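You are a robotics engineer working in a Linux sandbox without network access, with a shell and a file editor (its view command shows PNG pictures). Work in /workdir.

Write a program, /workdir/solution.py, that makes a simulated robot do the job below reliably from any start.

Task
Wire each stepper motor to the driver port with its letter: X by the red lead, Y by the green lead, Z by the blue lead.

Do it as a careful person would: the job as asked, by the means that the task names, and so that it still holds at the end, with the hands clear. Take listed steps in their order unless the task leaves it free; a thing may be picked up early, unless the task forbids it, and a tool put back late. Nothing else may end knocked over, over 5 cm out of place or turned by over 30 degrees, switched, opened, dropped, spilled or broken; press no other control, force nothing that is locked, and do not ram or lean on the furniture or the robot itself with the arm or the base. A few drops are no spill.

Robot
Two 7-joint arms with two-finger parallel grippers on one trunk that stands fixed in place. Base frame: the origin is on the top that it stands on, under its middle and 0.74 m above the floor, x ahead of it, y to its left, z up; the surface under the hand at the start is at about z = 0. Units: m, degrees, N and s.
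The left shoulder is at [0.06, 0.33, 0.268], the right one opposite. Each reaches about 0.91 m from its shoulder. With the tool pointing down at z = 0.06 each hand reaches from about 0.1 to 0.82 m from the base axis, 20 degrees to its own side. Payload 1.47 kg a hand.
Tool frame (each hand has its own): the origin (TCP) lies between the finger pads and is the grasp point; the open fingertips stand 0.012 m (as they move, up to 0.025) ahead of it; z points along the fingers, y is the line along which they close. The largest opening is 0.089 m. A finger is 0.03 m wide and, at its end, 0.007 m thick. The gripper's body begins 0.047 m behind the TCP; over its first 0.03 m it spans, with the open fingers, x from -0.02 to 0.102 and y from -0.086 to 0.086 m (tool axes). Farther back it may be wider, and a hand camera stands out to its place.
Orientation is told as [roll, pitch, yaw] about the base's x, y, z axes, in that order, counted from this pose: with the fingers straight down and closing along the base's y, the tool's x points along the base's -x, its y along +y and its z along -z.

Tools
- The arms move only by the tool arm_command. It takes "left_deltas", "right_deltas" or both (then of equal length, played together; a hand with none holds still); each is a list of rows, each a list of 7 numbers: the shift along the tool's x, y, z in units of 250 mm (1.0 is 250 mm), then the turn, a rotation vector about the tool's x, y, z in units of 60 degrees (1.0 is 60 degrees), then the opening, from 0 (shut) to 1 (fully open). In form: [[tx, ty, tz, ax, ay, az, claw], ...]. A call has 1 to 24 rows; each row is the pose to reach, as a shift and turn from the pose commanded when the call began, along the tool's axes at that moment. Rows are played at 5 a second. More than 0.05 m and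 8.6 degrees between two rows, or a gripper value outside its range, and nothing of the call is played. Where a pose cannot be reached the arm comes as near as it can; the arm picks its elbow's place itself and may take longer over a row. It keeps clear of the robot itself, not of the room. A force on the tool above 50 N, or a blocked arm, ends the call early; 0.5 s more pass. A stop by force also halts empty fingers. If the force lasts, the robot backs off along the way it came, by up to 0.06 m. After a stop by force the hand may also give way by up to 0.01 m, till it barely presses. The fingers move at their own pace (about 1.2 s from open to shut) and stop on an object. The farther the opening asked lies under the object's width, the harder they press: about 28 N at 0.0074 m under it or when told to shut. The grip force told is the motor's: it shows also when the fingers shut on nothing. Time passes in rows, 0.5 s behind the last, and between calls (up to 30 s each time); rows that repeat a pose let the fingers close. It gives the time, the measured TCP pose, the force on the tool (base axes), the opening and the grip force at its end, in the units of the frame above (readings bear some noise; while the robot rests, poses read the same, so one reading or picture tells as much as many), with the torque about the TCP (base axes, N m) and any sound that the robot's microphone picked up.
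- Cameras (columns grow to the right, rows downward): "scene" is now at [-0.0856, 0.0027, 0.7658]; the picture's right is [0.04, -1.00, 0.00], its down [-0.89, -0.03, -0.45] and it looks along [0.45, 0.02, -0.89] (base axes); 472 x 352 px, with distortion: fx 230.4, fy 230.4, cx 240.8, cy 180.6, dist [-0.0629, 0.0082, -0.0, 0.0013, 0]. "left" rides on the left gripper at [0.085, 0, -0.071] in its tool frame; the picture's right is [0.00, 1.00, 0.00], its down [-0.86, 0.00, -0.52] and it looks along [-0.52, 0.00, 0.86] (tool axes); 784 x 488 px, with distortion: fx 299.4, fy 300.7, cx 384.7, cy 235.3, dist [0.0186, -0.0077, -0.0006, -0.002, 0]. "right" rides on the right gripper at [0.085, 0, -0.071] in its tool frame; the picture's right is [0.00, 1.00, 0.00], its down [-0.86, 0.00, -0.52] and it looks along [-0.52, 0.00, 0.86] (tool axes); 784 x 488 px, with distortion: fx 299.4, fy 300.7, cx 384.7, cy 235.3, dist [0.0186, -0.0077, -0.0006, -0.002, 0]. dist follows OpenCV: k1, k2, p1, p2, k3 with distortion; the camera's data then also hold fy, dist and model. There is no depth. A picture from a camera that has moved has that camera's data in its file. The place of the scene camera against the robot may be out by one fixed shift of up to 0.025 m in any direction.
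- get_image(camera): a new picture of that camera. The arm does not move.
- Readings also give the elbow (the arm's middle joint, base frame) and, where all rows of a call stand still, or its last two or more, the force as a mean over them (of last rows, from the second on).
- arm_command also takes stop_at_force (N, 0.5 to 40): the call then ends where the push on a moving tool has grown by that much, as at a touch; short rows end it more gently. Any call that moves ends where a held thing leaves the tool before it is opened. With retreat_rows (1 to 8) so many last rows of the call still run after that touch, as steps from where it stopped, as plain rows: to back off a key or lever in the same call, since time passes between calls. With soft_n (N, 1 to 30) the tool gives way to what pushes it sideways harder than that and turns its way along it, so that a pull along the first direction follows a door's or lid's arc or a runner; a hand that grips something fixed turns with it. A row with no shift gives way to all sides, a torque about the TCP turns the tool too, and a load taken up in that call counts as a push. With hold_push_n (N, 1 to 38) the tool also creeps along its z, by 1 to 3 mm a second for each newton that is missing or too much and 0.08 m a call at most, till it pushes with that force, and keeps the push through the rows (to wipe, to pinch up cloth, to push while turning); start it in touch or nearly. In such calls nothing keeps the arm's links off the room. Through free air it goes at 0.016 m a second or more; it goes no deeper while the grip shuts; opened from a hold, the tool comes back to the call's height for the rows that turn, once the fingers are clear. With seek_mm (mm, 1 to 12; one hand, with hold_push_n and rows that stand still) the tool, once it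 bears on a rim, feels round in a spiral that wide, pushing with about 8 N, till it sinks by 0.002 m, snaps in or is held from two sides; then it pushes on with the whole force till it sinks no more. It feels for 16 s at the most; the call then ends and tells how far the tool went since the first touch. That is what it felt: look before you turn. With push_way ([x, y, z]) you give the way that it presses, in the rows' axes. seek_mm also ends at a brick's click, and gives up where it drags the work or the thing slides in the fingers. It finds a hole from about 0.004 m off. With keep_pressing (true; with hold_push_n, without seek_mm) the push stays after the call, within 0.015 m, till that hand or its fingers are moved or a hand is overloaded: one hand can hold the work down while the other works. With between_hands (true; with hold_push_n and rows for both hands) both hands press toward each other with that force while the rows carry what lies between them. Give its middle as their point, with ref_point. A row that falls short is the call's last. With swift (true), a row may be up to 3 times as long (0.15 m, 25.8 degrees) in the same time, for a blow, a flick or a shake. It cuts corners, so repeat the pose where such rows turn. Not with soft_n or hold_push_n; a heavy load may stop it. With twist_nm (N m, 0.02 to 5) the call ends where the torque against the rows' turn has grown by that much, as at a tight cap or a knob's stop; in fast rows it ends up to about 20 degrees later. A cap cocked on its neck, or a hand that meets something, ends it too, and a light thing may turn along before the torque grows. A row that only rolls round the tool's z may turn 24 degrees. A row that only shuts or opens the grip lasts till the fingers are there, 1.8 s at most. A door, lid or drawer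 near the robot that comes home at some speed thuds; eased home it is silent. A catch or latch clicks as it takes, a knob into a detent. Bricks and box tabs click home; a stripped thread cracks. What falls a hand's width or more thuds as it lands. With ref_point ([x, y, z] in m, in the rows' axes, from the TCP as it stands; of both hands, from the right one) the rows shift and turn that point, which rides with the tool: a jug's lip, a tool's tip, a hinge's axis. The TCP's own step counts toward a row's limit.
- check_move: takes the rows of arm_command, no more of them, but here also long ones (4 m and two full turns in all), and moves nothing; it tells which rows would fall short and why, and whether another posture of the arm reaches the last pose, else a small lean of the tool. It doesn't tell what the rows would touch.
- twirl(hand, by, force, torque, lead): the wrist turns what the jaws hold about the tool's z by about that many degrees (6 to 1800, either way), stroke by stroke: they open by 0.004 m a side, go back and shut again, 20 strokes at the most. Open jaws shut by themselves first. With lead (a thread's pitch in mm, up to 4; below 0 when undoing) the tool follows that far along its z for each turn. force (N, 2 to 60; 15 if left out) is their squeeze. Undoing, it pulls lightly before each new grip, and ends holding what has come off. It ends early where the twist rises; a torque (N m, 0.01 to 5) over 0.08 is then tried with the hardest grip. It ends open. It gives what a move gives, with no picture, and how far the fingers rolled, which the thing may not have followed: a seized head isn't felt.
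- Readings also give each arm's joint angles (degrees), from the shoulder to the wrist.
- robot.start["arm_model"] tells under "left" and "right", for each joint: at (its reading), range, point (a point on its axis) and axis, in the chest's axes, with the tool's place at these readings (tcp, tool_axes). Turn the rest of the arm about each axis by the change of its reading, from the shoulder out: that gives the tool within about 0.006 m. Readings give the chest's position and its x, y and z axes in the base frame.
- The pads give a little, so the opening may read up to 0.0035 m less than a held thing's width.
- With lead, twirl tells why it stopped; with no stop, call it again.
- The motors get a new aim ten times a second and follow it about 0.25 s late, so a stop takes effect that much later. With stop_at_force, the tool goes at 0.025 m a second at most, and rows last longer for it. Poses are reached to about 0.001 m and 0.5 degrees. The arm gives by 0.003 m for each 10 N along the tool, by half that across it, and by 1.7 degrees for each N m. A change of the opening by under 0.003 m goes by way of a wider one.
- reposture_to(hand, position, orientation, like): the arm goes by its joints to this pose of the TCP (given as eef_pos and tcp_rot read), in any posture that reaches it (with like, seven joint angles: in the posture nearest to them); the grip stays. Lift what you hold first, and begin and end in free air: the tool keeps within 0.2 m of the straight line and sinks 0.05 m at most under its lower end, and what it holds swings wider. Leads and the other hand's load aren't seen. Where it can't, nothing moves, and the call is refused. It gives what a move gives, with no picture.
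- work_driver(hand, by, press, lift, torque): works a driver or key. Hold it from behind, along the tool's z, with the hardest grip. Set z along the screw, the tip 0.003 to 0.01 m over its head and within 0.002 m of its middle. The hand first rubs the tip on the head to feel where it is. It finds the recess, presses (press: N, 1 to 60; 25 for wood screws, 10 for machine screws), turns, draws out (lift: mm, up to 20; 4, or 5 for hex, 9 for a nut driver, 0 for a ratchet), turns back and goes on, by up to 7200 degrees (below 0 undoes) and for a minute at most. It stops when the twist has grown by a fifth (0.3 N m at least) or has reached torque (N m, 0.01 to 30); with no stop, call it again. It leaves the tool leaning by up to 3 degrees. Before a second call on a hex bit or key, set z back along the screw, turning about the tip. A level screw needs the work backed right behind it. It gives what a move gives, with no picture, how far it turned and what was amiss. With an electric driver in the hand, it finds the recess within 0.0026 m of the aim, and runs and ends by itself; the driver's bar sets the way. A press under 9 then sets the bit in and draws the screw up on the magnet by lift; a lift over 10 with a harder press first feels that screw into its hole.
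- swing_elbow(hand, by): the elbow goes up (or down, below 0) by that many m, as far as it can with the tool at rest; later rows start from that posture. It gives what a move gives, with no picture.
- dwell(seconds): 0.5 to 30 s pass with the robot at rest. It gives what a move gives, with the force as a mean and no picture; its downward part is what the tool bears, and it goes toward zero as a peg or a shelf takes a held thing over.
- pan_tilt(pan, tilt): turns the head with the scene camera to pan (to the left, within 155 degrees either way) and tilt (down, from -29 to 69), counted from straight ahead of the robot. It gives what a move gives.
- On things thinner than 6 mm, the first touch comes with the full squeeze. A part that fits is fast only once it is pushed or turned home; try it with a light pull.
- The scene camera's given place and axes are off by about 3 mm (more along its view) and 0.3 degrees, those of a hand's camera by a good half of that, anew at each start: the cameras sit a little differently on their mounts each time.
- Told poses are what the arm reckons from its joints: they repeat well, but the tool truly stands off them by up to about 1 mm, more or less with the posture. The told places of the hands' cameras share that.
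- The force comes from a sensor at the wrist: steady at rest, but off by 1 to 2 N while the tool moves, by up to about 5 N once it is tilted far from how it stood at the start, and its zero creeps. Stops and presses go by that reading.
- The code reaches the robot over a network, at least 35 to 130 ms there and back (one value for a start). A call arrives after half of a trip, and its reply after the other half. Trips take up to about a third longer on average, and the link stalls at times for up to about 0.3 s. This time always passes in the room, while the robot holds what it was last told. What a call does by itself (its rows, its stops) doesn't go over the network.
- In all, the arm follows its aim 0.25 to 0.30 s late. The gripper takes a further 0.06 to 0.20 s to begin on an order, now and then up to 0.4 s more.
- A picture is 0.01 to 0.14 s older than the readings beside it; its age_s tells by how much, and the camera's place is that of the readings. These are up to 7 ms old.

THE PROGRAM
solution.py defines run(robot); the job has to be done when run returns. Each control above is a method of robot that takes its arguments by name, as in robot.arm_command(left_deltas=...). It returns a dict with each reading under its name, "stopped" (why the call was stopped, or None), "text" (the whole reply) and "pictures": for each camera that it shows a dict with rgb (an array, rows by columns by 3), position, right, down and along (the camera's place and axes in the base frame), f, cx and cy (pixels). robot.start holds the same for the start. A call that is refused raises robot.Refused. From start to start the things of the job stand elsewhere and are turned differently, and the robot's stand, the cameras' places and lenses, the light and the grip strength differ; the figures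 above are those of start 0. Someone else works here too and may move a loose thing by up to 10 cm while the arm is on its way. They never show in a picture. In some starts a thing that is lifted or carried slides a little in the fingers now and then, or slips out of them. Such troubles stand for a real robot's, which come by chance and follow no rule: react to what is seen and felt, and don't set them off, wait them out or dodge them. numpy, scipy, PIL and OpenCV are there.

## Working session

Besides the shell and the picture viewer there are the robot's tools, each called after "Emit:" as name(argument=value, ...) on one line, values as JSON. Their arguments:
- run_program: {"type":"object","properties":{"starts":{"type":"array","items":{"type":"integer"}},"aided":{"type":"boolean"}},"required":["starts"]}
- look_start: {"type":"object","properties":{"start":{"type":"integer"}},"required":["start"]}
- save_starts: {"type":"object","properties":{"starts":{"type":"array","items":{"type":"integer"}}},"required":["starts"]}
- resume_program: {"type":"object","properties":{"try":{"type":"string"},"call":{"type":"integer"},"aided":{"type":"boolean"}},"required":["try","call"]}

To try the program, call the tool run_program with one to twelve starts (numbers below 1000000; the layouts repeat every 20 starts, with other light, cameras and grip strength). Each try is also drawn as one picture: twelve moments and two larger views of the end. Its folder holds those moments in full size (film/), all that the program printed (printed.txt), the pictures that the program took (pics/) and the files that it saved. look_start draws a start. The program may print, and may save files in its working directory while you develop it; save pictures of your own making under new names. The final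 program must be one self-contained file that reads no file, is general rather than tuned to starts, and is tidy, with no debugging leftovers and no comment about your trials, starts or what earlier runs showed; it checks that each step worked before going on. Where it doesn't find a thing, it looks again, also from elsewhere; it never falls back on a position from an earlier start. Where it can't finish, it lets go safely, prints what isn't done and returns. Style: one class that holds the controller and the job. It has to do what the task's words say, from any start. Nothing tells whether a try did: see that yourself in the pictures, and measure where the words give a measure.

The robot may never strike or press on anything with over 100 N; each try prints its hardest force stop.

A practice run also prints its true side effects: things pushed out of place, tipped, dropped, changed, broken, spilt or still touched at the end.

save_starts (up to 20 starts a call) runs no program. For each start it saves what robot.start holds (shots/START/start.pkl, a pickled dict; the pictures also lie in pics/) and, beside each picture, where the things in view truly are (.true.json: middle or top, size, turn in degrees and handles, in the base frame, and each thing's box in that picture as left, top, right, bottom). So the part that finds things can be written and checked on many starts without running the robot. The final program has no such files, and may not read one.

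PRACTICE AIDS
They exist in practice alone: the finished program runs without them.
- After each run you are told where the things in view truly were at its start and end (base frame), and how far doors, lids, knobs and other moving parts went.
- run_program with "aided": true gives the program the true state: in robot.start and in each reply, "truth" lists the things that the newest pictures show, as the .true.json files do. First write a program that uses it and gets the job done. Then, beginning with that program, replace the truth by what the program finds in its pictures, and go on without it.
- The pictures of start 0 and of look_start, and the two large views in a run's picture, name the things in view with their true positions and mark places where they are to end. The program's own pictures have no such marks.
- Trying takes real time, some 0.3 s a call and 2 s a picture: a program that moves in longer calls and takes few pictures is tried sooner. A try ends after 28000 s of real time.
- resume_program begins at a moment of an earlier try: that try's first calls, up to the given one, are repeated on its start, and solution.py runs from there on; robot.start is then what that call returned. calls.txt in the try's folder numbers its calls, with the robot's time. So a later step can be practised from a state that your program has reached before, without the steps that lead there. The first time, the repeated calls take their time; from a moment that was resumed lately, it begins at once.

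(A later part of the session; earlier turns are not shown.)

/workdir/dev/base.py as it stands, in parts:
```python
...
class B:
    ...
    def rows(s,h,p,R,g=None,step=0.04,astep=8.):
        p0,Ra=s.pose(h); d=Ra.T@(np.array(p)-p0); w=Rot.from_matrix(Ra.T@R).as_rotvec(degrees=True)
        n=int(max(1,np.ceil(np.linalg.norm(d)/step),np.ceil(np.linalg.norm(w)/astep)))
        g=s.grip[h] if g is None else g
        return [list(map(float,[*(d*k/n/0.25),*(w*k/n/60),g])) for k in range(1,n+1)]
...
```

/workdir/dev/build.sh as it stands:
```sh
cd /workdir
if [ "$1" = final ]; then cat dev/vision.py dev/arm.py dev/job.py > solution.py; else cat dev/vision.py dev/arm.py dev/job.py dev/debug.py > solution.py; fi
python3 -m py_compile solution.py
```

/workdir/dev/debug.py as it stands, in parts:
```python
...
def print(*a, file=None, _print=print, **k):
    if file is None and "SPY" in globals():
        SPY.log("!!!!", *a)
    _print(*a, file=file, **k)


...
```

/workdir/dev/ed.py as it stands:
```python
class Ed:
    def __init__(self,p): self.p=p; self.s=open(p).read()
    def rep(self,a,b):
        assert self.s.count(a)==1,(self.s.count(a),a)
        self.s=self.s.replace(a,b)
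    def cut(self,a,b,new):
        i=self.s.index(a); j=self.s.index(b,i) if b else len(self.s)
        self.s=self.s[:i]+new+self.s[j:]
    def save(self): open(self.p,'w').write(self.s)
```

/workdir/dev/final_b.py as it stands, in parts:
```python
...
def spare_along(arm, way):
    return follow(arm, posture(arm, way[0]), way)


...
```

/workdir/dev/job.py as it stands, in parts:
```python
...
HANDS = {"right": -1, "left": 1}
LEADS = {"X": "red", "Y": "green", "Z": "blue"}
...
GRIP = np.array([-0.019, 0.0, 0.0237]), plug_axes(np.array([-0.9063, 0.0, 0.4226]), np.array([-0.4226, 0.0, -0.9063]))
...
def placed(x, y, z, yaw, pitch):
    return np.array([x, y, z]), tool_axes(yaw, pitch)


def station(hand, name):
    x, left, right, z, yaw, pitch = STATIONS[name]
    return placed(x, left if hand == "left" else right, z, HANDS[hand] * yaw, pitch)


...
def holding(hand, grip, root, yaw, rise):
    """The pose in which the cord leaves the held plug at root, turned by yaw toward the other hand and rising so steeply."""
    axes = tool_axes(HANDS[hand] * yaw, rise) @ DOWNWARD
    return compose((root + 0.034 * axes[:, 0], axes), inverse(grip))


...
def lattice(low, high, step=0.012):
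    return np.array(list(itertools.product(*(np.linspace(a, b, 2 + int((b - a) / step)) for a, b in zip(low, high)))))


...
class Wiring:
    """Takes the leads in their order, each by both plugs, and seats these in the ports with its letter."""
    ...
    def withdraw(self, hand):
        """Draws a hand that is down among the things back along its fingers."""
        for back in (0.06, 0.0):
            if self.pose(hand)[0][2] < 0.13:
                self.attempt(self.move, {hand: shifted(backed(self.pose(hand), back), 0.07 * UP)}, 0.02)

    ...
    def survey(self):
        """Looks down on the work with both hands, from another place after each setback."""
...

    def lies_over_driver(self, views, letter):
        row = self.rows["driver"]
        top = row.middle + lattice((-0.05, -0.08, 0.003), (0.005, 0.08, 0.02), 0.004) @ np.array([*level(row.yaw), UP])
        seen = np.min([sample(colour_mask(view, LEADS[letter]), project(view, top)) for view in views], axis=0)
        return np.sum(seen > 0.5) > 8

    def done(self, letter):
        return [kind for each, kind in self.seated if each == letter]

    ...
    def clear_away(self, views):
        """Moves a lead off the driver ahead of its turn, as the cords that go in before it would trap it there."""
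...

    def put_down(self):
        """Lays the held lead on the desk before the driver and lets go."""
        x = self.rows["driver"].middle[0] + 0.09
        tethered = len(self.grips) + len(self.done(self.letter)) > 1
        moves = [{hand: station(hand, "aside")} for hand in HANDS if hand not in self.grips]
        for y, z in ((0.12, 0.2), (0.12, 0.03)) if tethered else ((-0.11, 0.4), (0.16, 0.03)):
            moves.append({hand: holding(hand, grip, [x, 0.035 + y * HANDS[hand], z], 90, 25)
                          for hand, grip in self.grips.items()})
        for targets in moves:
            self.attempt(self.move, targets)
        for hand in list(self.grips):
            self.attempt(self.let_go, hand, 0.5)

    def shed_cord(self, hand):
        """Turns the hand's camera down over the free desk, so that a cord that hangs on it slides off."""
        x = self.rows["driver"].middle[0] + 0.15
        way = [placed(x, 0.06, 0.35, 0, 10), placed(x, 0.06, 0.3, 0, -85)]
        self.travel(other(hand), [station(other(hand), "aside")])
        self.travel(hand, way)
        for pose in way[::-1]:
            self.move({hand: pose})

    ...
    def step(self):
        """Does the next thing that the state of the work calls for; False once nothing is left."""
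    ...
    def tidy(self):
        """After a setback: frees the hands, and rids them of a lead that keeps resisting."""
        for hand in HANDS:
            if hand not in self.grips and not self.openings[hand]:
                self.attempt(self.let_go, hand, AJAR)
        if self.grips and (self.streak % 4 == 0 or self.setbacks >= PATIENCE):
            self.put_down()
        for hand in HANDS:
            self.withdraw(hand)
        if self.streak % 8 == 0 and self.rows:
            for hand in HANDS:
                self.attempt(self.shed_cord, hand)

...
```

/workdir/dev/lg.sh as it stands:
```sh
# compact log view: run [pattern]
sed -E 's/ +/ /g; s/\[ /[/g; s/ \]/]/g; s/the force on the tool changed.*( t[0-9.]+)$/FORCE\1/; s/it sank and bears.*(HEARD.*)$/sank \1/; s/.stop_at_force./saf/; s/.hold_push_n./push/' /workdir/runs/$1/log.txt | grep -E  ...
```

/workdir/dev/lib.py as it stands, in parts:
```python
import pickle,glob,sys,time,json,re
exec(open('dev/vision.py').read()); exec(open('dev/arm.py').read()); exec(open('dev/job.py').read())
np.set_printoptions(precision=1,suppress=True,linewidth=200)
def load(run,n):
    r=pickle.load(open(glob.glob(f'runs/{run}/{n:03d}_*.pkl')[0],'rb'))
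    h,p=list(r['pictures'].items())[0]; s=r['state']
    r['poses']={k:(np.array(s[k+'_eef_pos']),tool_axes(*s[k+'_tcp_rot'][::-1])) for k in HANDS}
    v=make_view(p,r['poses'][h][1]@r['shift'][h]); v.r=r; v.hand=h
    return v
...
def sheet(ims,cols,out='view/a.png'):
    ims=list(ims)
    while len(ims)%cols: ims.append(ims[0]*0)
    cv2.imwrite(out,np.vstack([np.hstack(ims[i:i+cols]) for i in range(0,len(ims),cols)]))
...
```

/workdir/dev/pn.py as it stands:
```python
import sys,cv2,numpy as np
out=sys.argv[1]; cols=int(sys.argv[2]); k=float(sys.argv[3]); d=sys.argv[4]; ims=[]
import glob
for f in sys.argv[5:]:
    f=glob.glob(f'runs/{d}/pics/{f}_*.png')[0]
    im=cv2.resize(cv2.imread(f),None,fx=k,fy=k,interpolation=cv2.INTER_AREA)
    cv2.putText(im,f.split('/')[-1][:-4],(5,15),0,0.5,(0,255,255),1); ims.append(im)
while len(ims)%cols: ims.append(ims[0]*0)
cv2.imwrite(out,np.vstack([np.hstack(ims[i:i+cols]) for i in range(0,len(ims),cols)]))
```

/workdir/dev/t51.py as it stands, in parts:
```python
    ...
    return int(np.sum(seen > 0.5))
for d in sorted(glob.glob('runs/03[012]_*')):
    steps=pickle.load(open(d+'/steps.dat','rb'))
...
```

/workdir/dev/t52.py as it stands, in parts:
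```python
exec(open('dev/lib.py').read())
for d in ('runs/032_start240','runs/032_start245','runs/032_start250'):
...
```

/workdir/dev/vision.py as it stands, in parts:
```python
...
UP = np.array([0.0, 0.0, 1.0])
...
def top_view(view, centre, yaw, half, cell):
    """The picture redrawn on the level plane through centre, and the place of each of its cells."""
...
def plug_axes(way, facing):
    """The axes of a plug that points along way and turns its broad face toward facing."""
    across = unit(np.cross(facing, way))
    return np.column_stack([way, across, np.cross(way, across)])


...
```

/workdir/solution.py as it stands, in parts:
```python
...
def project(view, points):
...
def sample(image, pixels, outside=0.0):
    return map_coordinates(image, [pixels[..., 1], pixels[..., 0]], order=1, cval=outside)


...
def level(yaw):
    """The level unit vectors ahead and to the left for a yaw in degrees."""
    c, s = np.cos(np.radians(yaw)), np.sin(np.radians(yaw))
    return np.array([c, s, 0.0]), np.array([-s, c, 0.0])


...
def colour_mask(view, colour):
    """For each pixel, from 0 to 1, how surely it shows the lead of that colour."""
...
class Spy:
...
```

```bash
cd /workdir; python3 dev/pn.py view/a.png 2 1 034_start240 008 009 186 187; ls runs/034_start240/film
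```

```text
00_0s.png
01_18s.png
02_42s.png
03_58s.png
04_73s.png
05_96s.png
06_124s.png
07_146s.png
08_173s.png
09_205s.png
10_243s.png
11_284s.png
```

View /workdir/view/a.png

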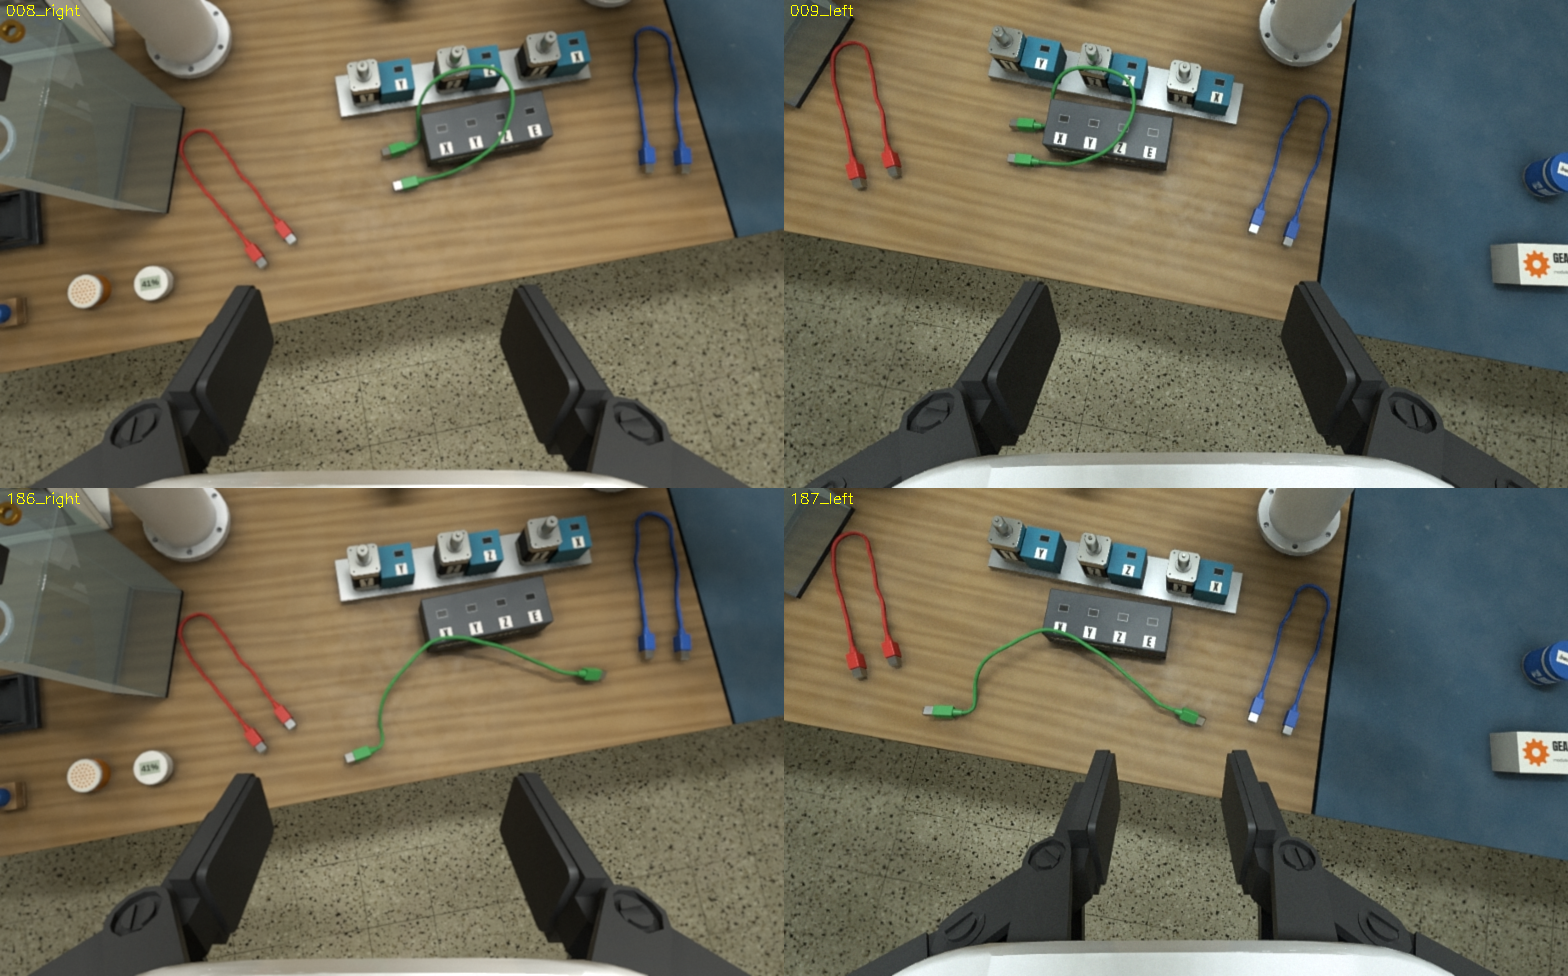

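```bash
cd /workdir; cat > dev/t53.py <<'EOF'
exec(open('dev/lib.py').read())
ims=[]
seen=set()
for d in sorted(glob.glob('runs/03[012]_*')):
    n=int(d.split('start')[1])%20
    if n in seen: continue
    seen.add(n)
    v=load(d[5:],2)
    im,pl=top_view(v,np.array([0.42,0.05,0.0]),0.0,(0.2,0.33),0.002)
    im=np.ascontiguousarray(np.uint8(np.clip(im[::-1,::-1,::-1],0,255)))
    for x in (0.45,0.5,0.55):
        r=int(round((0.62-x)/0.002)); cv2.line(im,(0,r),(330,r),(0,255,255),1); cv2.putText(im,str(x),(2,r-2),0,0.35,(0,255,255),1)
    cv2.putText(im,str(n),(300,15),0,0.5,(0,255,255),1)
    ims.append(im)
sheet(ims,4)
EOF
python3 dev/t53.py
```

```text
(no output)
```

View /workdir/view/a.png

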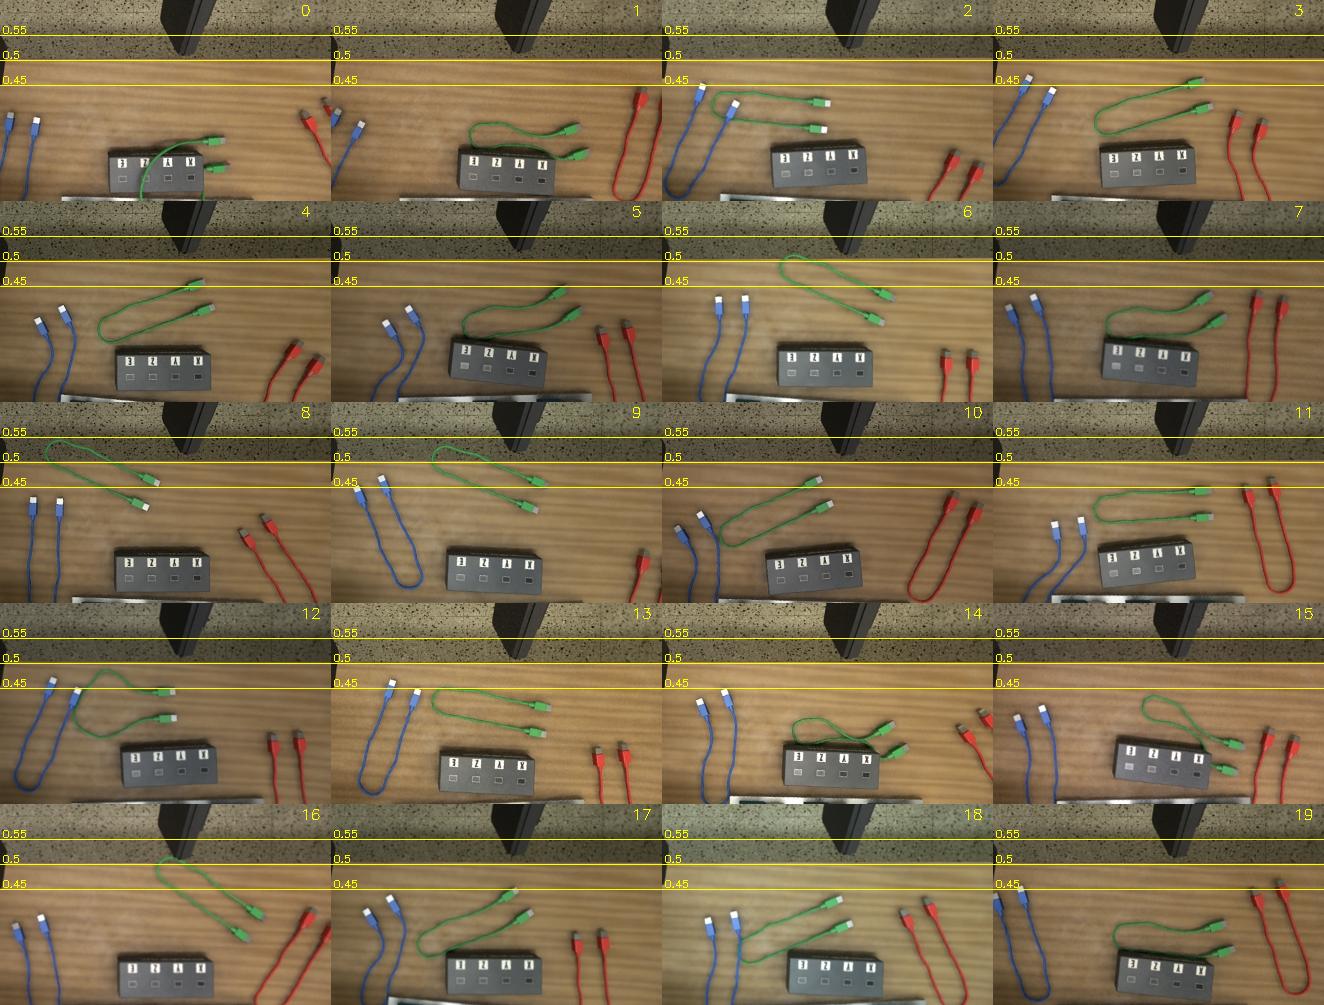

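```bash
cd /workdir; cat > dev/t52.py <<'EOF'
exec(open('dev/lib.py').read())
for d in ('runs/032_start240','runs/032_start245'):
  steps=pickle.load(open(d+'/steps.dat','rb'))
  J=Wiring.__new__(Wiring); vars(J).update(pickle.loads(list(steps.values())[1]))
  x=J.rows['driver'].middle[0]; print(d,J.rows['driver'].middle*1000)
  for hand,side in HANDS.items():
    for grip in (GRIP,(np.array([0.0115,0,0.0215]),plug_axes(np.array([1.,0,0]),-UP)),(np.array([-0.0115,0,0.0215]),plug_axes(np.array([-1.,0,0]),-UP))):
        print(hand,'down',[(yaw,y1,round(spare_along(J.arms[hand],[holding(hand,grip,[x+.09,0.035-0.11*side,.4],90,25),holding(hand,grip,[x+.1,0.035+y1*side,0.03],yaw,25)]))) for yaw in (90,110,125,140) for y1 in (0.16,0.19)])
EOF
python3 dev/t52.py
```

```text
runs/032_start240 [308.2  78.3  34.5]
right down [(90, 0.16, 18), (90, 0.19, 18), (110, 0.16, 18), (110, 0.19, 18), (125, 0.16, 18), (125, 0.19, 18), (140, 0.16, 18), (140, 0.19, 18)]
right down [(90, 0.16, 15), (90, 0.19, 15), (110, 0.16, 0), (110, 0.19, 5), (125, 0.16, 0), (125, 0.19, 0), (140, 0.16, 0), (140, 0.19, 0)]
right down [(90, 0.16, 16), (90, 0.19, 17), (110, 0.16, 11), (110, 0.19, 11), (125, 0.16, 13), (125, 0.19, 11), (140, 0.16, 19), (140, 0.19, 17)]
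left down [(90, 0.16, 32), (90, 0.19, 32), (110, 0.16, 32), (110, 0.19, 32), (125, 0.16, 32), (125, 0.19, 32), (140, 0.16, 32), (140, 0.19, 32)]
left down [(90, 0.16, 19), (90, 0.19, 20), (110, 0.16, 12), (110, 0.19, 13), (125, 0.16, 0), (125, 0.19, 0), (140, 0.16, 0), (140, 0.19, 0)]
left down [(90, 0.16, 19), (90, 0.19, 21), (110, 0.16, 12), (110, 0.19, 13), (125, 0.16, 10), (125, 0.19, 10), (140, 0.16, 14), (140, 0.19, 12)]
runs/032_start245 [322.9  54.   34.5]
right down [(90, 0.16, 12), (90, 0.19, 12), (110, 0.16, 12), (110, 0.19, 12), (125, 0.16, 12), (125, 0.19, 12), (140, 0.16, 12), (140, 0.19, 12)]
right down [(90, 0.16, 16), (90, 0.19, 17), (110, 0.16, 0), (110, 0.19, 7), (125, 0.16, 0), (125, 0.19, 0), (140, 0.16, 0), (140, 0.19, 0)]
right down [(90, 0.16, 16), (90, 0.19, 18), (110, 0.16, 11), (110, 0.19, 11), (125, 0.16, 13), (125, 0.19, 11), (140, 0.16, 19), (140, 0.19, 17)]
left down [(90, 0.16, 33), (90, 0.19, 33), (110, 0.16, 33), (110, 0.19, 33), (125, 0.16, 33), (125, 0.19, 33), (140, 0.16, 33), (140, 0.19, 33)]
left down [(90, 0.16, 20), (90, 0.19, 22), (110, 0.16, 12), (110, 0.19, 13), (125, 0.16, 0), (125, 0.19, 0), (140, 0.16, 0), (140, 0.19, 0)]
left down [(90, 0.16, 20), (90, 0.19, 22), (110, 0.16, 12), (110, 0.19, 13), (125, 0.16, 10), (125, 0.19, 10), (140, 0.16, 14), (140, 0.19, 12)]
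```

```bash
cd /workdir; cat > /tmp/e.py <<'EOF'
exec(open('dev/ed.py').read())
e=Ed('dev/job.py')
e.cut('''    def put_down(self):
''','''        for targets in moves:''','''    def put_down(self):
        """Lays the held lead on the desk, in a bow away from the driver if one end hangs free, and lets go."""
        front = self.rows["driver"].middle[0]
        tethered = len(self.grips) + len(self.done(self.letter)) > 1
        bow = (0.08, -0.11, 0.4), (0.18, 0.06, 0.17), (0.12, 0.19, 0.03)
        moves = [{hand: station(hand, "aside")} for hand in HANDS if hand not in self.grips]
        for x, y, z in ((0.09, 0.12, 0.2), (0.09, 0.12, 0.03)) if tethered else bow:
            moves.append({hand: holding(hand, grip, [front + x, 0.035 + y * HANDS[hand], z], 90, 25)
                          for hand, grip in self.grips.items()})
''')
e.cut('''    def lies_over_driver(''','''        seen = np.min''','''    def lies_over_driver(self, views, letter):
        """Whether that lead crosses the driver's top at the ports or behind them."""
        row = self.rows["driver"]
        top = row.middle + lattice((-0.05, -0.08, 0.003), (-0.025, 0.08, 0.02), 0.003) @ np.array([*level(row.yaw), UP])
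''')
e.save()
EOF
python3 /tmp/e.py
cat > dev/t52.py <<'EOF'
exec(open('dev/lib.py').read())
for d in ('runs/032_start240','runs/032_start245'):
  steps=pickle.load(open(d+'/steps.dat','rb'))
  J=Wiring.__new__(Wiring); vars(J).update(pickle.loads(list(steps.values())[1]))
  f=J.rows['driver'].middle[0]
  for hand,side in HANDS.items():
    print(hand,[round(spare_along(J.arms[hand],[holding(hand,grip,[f+x,0.035+y*side,z],90,25) for x,y,z in ((0.08, -0.11, 0.4), (0.18, 0.06, 0.17), (0.12, 0.19, 0.03))])) for grip in (GRIP,(np.array([0.0115,0,0.0215]),plug_axes(np.array([1.,0,0]),-UP)),(np.array([-0.0115,0,0.0215]),plug_axes(np.array([-1.,0,0]),-UP)))])
def over(J,letter,views):
    row = J.rows["driver"]
    top = row.middle + lattice((-0.05, -0.08, 0.003), (-0.025, 0.08, 0.02), 0.003) @ np.array([*level(row.yaw), UP])
    seen = np.min([sample(colour_mask(view, LEADS[letter]), project(view, top)) for view in views], axis=0)
    return int(np.sum(seen > 0.5))
for d in sorted(glob.glob('runs/03[012]_*')):
    steps=pickle.load(open(d+'/steps.dat','rb'))
    J=Wiring.__new__(Wiring); vars(J).update(pickle.loads(list(steps.values())[1]))
    views=[load(d[5:],n) for n in (1,2)]
    o=[over(J,L,views) for L in LEADS]
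    if any(o): print(d,o)
J=Wiring.__new__(Wiring); vars(J).update(pickle.loads(list(pickle.load(open('runs/032_start240/steps.dat','rb')).values())[1]))
print([over(J,'Y',[load('034_start240',n) for n in ns]) for ns in ((1,2),(6,7))])
EOF
python3 dev/t52.py
python3 - <<'EOF'
import pickle,os
os.system('sh dev/build.sh')
s=pickle.load(open('runs/032_start240/steps.dat','rb'))
open('solution.py','a').write(f"""
RESUME = {s[0]!r}

def run(robot):
    global SPY
    SPY = Spy(robot)
    SPY.job = job = Wiring.__new__(Wiring)
    vars(job).update(pickle.loads(RESUME), robot=SPY, troubles=(RuntimeError, ValueError, robot.Refused), cleared=[], state=robot.start)
    try:
        job.step()
        print("cleared", job.cleared, job.grips)
        views = job.survey()
        print(job.lies_over_driver(views, "Y"))
        job.clear_away(views)
        views = job.survey()
        print(job.lies_over_driver(views, "Y"))
    except Exception:
        print(traceback.format_exc())
""")
EOF
```

```text
right [21, 14, 18]
left [32, 19, 22]
right [16, 16, 19]
left [33, 21, 23]
runs/030_start200 [0, 96, 0]
runs/032_start240 [0, 113, 0]
[113, 0]
```

Emit:
resume_program(try="032_start240", call=1)

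```text
start 240: the program ran to its end; ended at 237 s after 147 calls; force stops 0; side effects: none; picture: runs/035_start240/film.png
truly, at the start (base frame, m): red motor lead middle [0.287, -0.311, 0.003]; red plug middle [0.383, -0.228, 0.007], turned -61.0 degrees; red plug middle [0.408, -0.273, 0.007], turned -61.0 degrees; green motor lead middle [0.274, 0.045, 0.036]; green plug middle [0.343, -0.047, 0.007], turned -176.0 degrees; green plug middle [0.29, -0.055, 0.008], turned -173.0 degrees; blue motor lead middle [0.255, 0.358, 0.003]; blue plug middle [0.382, 0.359, 0.007], turned -101.0 degrees; blue plug middle [0.372, 0.308, 0.007], turned -101.0 degrees; stepper driver unit middle [0.287, 0.078, 0.017], turned 91.0 degrees; humidity gauge middle [0.42, -0.415, 0.01], turned 90.0 degrees; dry box hood middle [0.235, -0.41, 0.1], turned 165.0 degrees; motor test rig middle [0.198, 0.069, 0.036], turned 89.0 degrees
truly, at the end (base frame, m): red motor lead middle [0.287, -0.311, 0.003]; red plug middle [0.383, -0.228, 0.007], turned -61.0 degrees; red plug middle [0.408, -0.273, 0.007], turned -61.0 degrees; green motor lead middle [0.411, 0.04, 0.006]; green plug middle [0.427, 0.252, 0.007], turned -11.0 degrees; green plug middle [0.488, -0.139, 0.012], turned 174.0 degrees; blue motor lead middle [0.255, 0.358, 0.003]; blue plug middle [0.382, 0.359, 0.007], turned -101.0 degrees; blue plug middle [0.372, 0.308, 0.007], turned -101.0 degrees; stepper driver unit middle [0.287, 0.078, 0.017], turned 91.0 degrees; motor test rig middle [0.198, 0.069, 0.036], turned 89.0 degrees
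cleared ['Y'] {}
False
False
```

```bash
cd /workdir; ls runs/035_start240/pics | grep png | tr '\n' ' '; sh dev/lg.sh 035_start240 'survey PIC|find_plugs|let_go|STOP|FORCE|CHECK|!!' 190; python3 dev/pn.py view/a.png 2 0.8 035_start240 $(ls runs/035_start240/pics | grep png | cut -c1-3 | awk '{a[NR]=$1} END {print a[6],a[7],a[NR-1],a[NR]}')
```

```text
008_right.png 009_left.png 035_left.png 039_left.png 042_left.png 102_right.png 103_left.png 122_left.png 125_left.png 129_left.png 175_right.png 176_left.png 6 survey PIC 1 right
7 survey PIC 2 left
 find_plugs [342. -51.4 9.7] a[4.3 -99.9 -2.6] w[99.8 4.4 -5.3] m0.037 | [289.4 -59.8 8.4] a[7.6 -99.4 -7.4] w[-16.3 -8.6 98.3] m0.044
 find_plugs [342.1 -51.6 8.4] a[7.3 -99.7 -0.9] w[99.5 7.2 6.6] m0.024
72 clear_away>put_down>attempt>let_go>set_fingers l [427.9 253.9 38.5] [0 -25 -90] F[0. 0.1 0.1] g43.9 j[-87 55 77 146 -52 38 123] s54 t107.7
!!!! cleared ['Y'] {}
83 survey PIC 6 right
84 survey PIC 7 left
!!!! False
 find_plugs [475.3 -144.4 12.5] a[-21.6 -97.6 -0.3] w[77. -17.2 61.5] m0.041 | [425.8 255.1 9.5] a[20.6 97.5 -8.4] w[-97.8 20.2 -4.9] m0.044
 find_plugs [425.9 254.7 6.2] a[20.4 96.7 -15.5] w[-97.8 20.8 0.8] m0.024
135 clear_away>put_down>attempt>let_go>set_fingers l [428.1 251.4 40.9] [0 -16 -90] F[0.2 0.2 0.3] g43.9 j[-82 44 79 146 -49 37 127] s44 t223.6
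146 survey PIC 11 right
147 survey PIC 12 left
!!!! False
```

View /workdir/view/a.png

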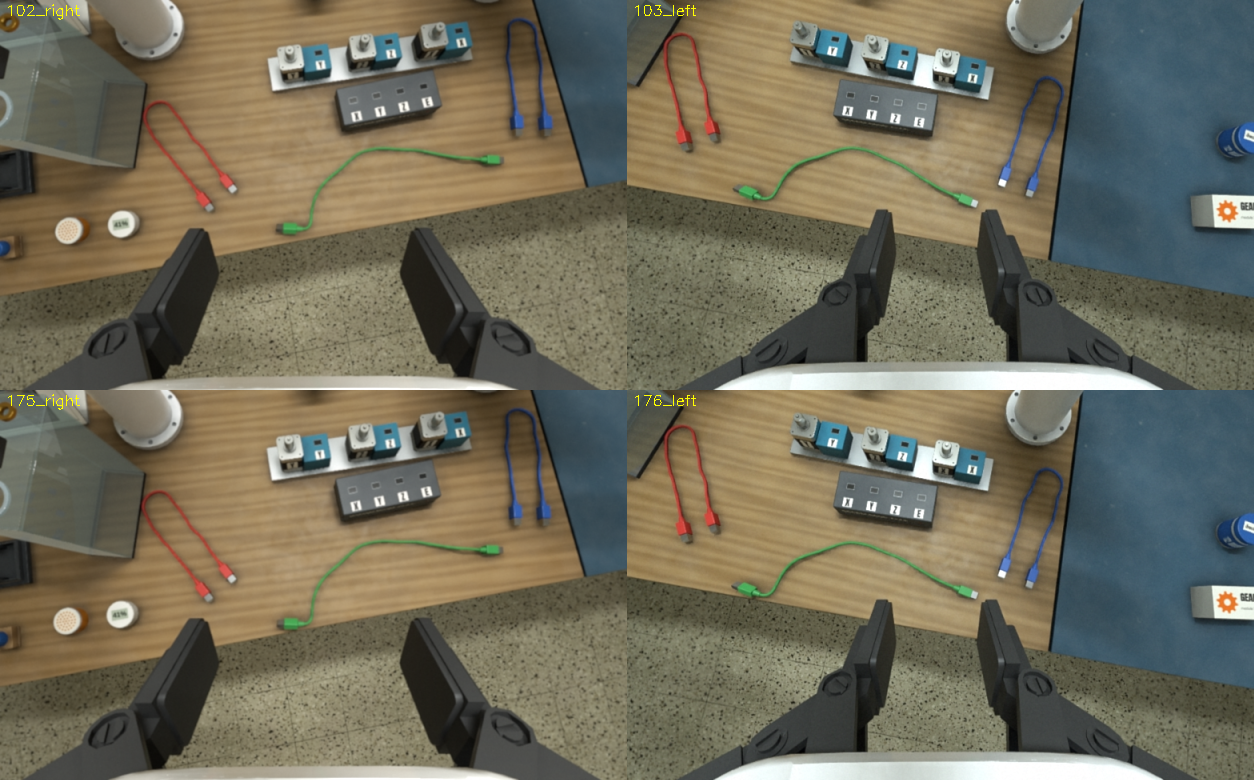

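```bash
cd /workdir; cat > /tmp/e.py <<'EOF'
exec(open('dev/ed.py').read())
e=Ed('dev/job.py')
e.cut('''    def put_down(self):
''','''        for targets in moves:''','''    def put_down(self):
        """Lays the held lead on the desk before the driver, drawn out if one end hangs free, and lets go."""
        tethered = len(self.grips) + len(self.done(self.letter)) > 1
        moves = [{hand: station(hand, "aside")} for hand in HANDS if hand not in self.grips]
        for x, y, z in ((0.41, 0.12, 0.2), (0.41, 0.12, 0.03)) if tethered else ((0.395, -0.11, 0.4), (0.435, 0.19, 0.03)):
            moves.append({hand: holding(hand, grip, [x, 0.035 + y * HANDS[hand], z], 90, 25)
                          for hand, grip in self.grips.items()})
''')
e.rep('''        x = self.rows["driver"].middle[0] + 0.15
        way = [placed(x, 0.06, 0.35, 0, 10), placed(x, 0.06, 0.3, 0, -85)]
''','''        way = [placed(0.46, 0.06, 0.35, 0, 10), placed(0.46, 0.06, 0.3, 0, -85)]
''')
e.rep("if self.streak % 8 == 0 and self.rows:","if self.streak % 8 == 0:")
e.save()
EOF
python3 /tmp/e.py; diff dev/job_b.py dev/job.py
cat > dev/t52.py <<'EOF'
exec(open('dev/lib.py').read())
J=Wiring.__new__(Wiring); vars(J).update(pickle.loads(list(pickle.load(open('runs/032_start240/steps.dat','rb')).values())[1]))
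for way in (((0.41, 0.12, 0.2), (0.41, 0.12, 0.03)),((0.395, -0.11, 0.4), (0.435, 0.19, 0.03))):
  for hand,side in HANDS.items():
    print(hand,[round(spare_along(J.arms[hand],[holding(hand,grip,[x,0.035+y*side,z],90,25) for x,y,z in way])) for grip in (GRIP,(np.array([0.0115,0,0.0215]),plug_axes(np.array([1.,0,0]),-UP)),(np.array([-0.0115,0,0.0215]),plug_axes(np.array([-1.,0,0]),-UP)))])
EOF
python3 dev/t52.py; sh dev/build.sh final; cp solution.py dev/final_c.py; python3 -m pyflakes solution.py 2>&1 | head; grep -nE 'truth|pickle|open\(|DEV_|SPY' solution.py; awk 'length>132' solution.py | wc -l; wc -l solution.py
```

```text
128a129
>         self.cleared = []  # a lead's letter for each time that it was to be moved out of the way
335a337,343
>     def lies_over_driver(self, views, letter):
>         """Whether that lead crosses the driver's top at the ports or behind them."""
>         row = self.rows["driver"]
>         top = row.middle + lattice((-0.05, -0.08, 0.003), (-0.025, 0.08, 0.02), 0.003) @ np.array([*level(row.yaw), UP])
>         seen = np.min([sample(colour_mask(view, LEADS[letter]), project(view, top)) for view in views], axis=0)
>         return np.sum(seen > 0.5) > 8
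> 
409a418,426
>     def clear_away(self, views):
>         """Moves a lead off the driver ahead of its turn, as the cords that go in before it would trap it there."""
>         self.cleared.append(self.letter)
>         try:
>             self.pick(views)
>         finally:
>             if self.grips:
>                 self.put_down()
> 
494,495c511
<         """Lays the held lead on the desk before the driver and lets go."""
<         x = self.rows["driver"].middle[0] + 0.09
---
>         """Lays the held lead on the desk before the driver, drawn out if one end hangs free, and lets go."""
498,499c514,516
<         for y, z in ((0.12, 0.2), (0.12, 0.03)) if tethered else ((-0.08, 0.4), (0.2, 0.03)):
<             moves.append({hand: holding(hand, grip, [x, y * HANDS[hand], z], 90, 25) for hand, grip in self.grips.items()})
---
>         for x, y, z in ((0.41, 0.12, 0.2), (0.41, 0.12, 0.03)) if tethered else ((0.395, -0.11, 0.4), (0.435, 0.19, 0.03)):
>             moves.append({hand: holding(hand, grip, [x, 0.035 + y * HANDS[hand], z], 90, 25)
>                           for hand, grip in self.grips.items()})
504a522,529
>     def shed_cord(self, hand):
>         """Turns the hand's camera down over the free desk, so that a cord that hangs on it slides off."""
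>         way = [placed(0.46, 0.06, 0.35, 0, 10), placed(0.46, 0.06, 0.3, 0, -85)]
>         self.travel(other(hand), [station(other(hand), "aside")])
>         self.travel(hand, way)
>         for pose in way[::-1]:
>             self.move({hand: pose})
> 
634,635c659,660
<             self.letter = next((letter for letter in LEADS if len(self.done(letter)) < len(BOXES)), None)
<             if not self.letter:
---
>             unwired = [letter for letter in LEADS if len(self.done(letter)) < len(BOXES)]
>             if not unwired:
637c662,667
<             if not self.done(self.letter):
---
>             in_the_way = [letter for letter in unwired[1:] if not self.done(letter) and self.cleared.count(letter) < 2
>                           and self.lies_over_driver(views, letter)]
>             self.letter = (in_the_way or unwired)[0]
>             if in_the_way:
>                 self.clear_away(views)
>             elif not self.done(self.letter):
642c672
<         """After a setback: frees the hands, and lays down a lead that keeps resisting."""
---
>         """After a setback: frees the hands, and rids them of a lead that keeps resisting."""
649a680,682
>         if self.streak % 8 == 0:
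>             for hand in HANDS:
>                 self.attempt(self.shed_cord, hand)
right [41, 14, 14]
left [40, 17, 17]
right [19, 15, 18]
left [32, 20, 22]
python3.13: No module named pyflakes
0
1133 solution.py
```

```bash
cd /workdir; cat > /tmp/e.py <<'EOF'
exec(open('dev/ed.py').read())
e=Ed('dev/job.py')
e.rep('''            if self.grips:
                self.put_down()

    def hang''','''            if self.grips:
                self.put_down()
        for hand in HANDS:
            self.withdraw(hand)

    def hang''')
e.save()
EOF
python3 /tmp/e.py; sh dev/build.sh final; cp solution.py dev/final_c.py; grep -n -A12 'def clear_away' solution.py
```

```text
849:    def clear_away(self, views):
850-        """Moves a lead off the driver ahead of its turn, as the cords that go in before it would trap it there."""
851-        self.cleared.append(self.letter)
852-        try:
853-            self.pick(views)
854-        finally:
855-            if self.grips:
856-                self.put_down()
857-        for hand in HANDS:
858-            self.withdraw(hand)
859-
860-    def hang(self, hand):
861-        """Lifts the held plug till the lead hangs free; after two misses less high, as a looped cord hangs short."""
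```

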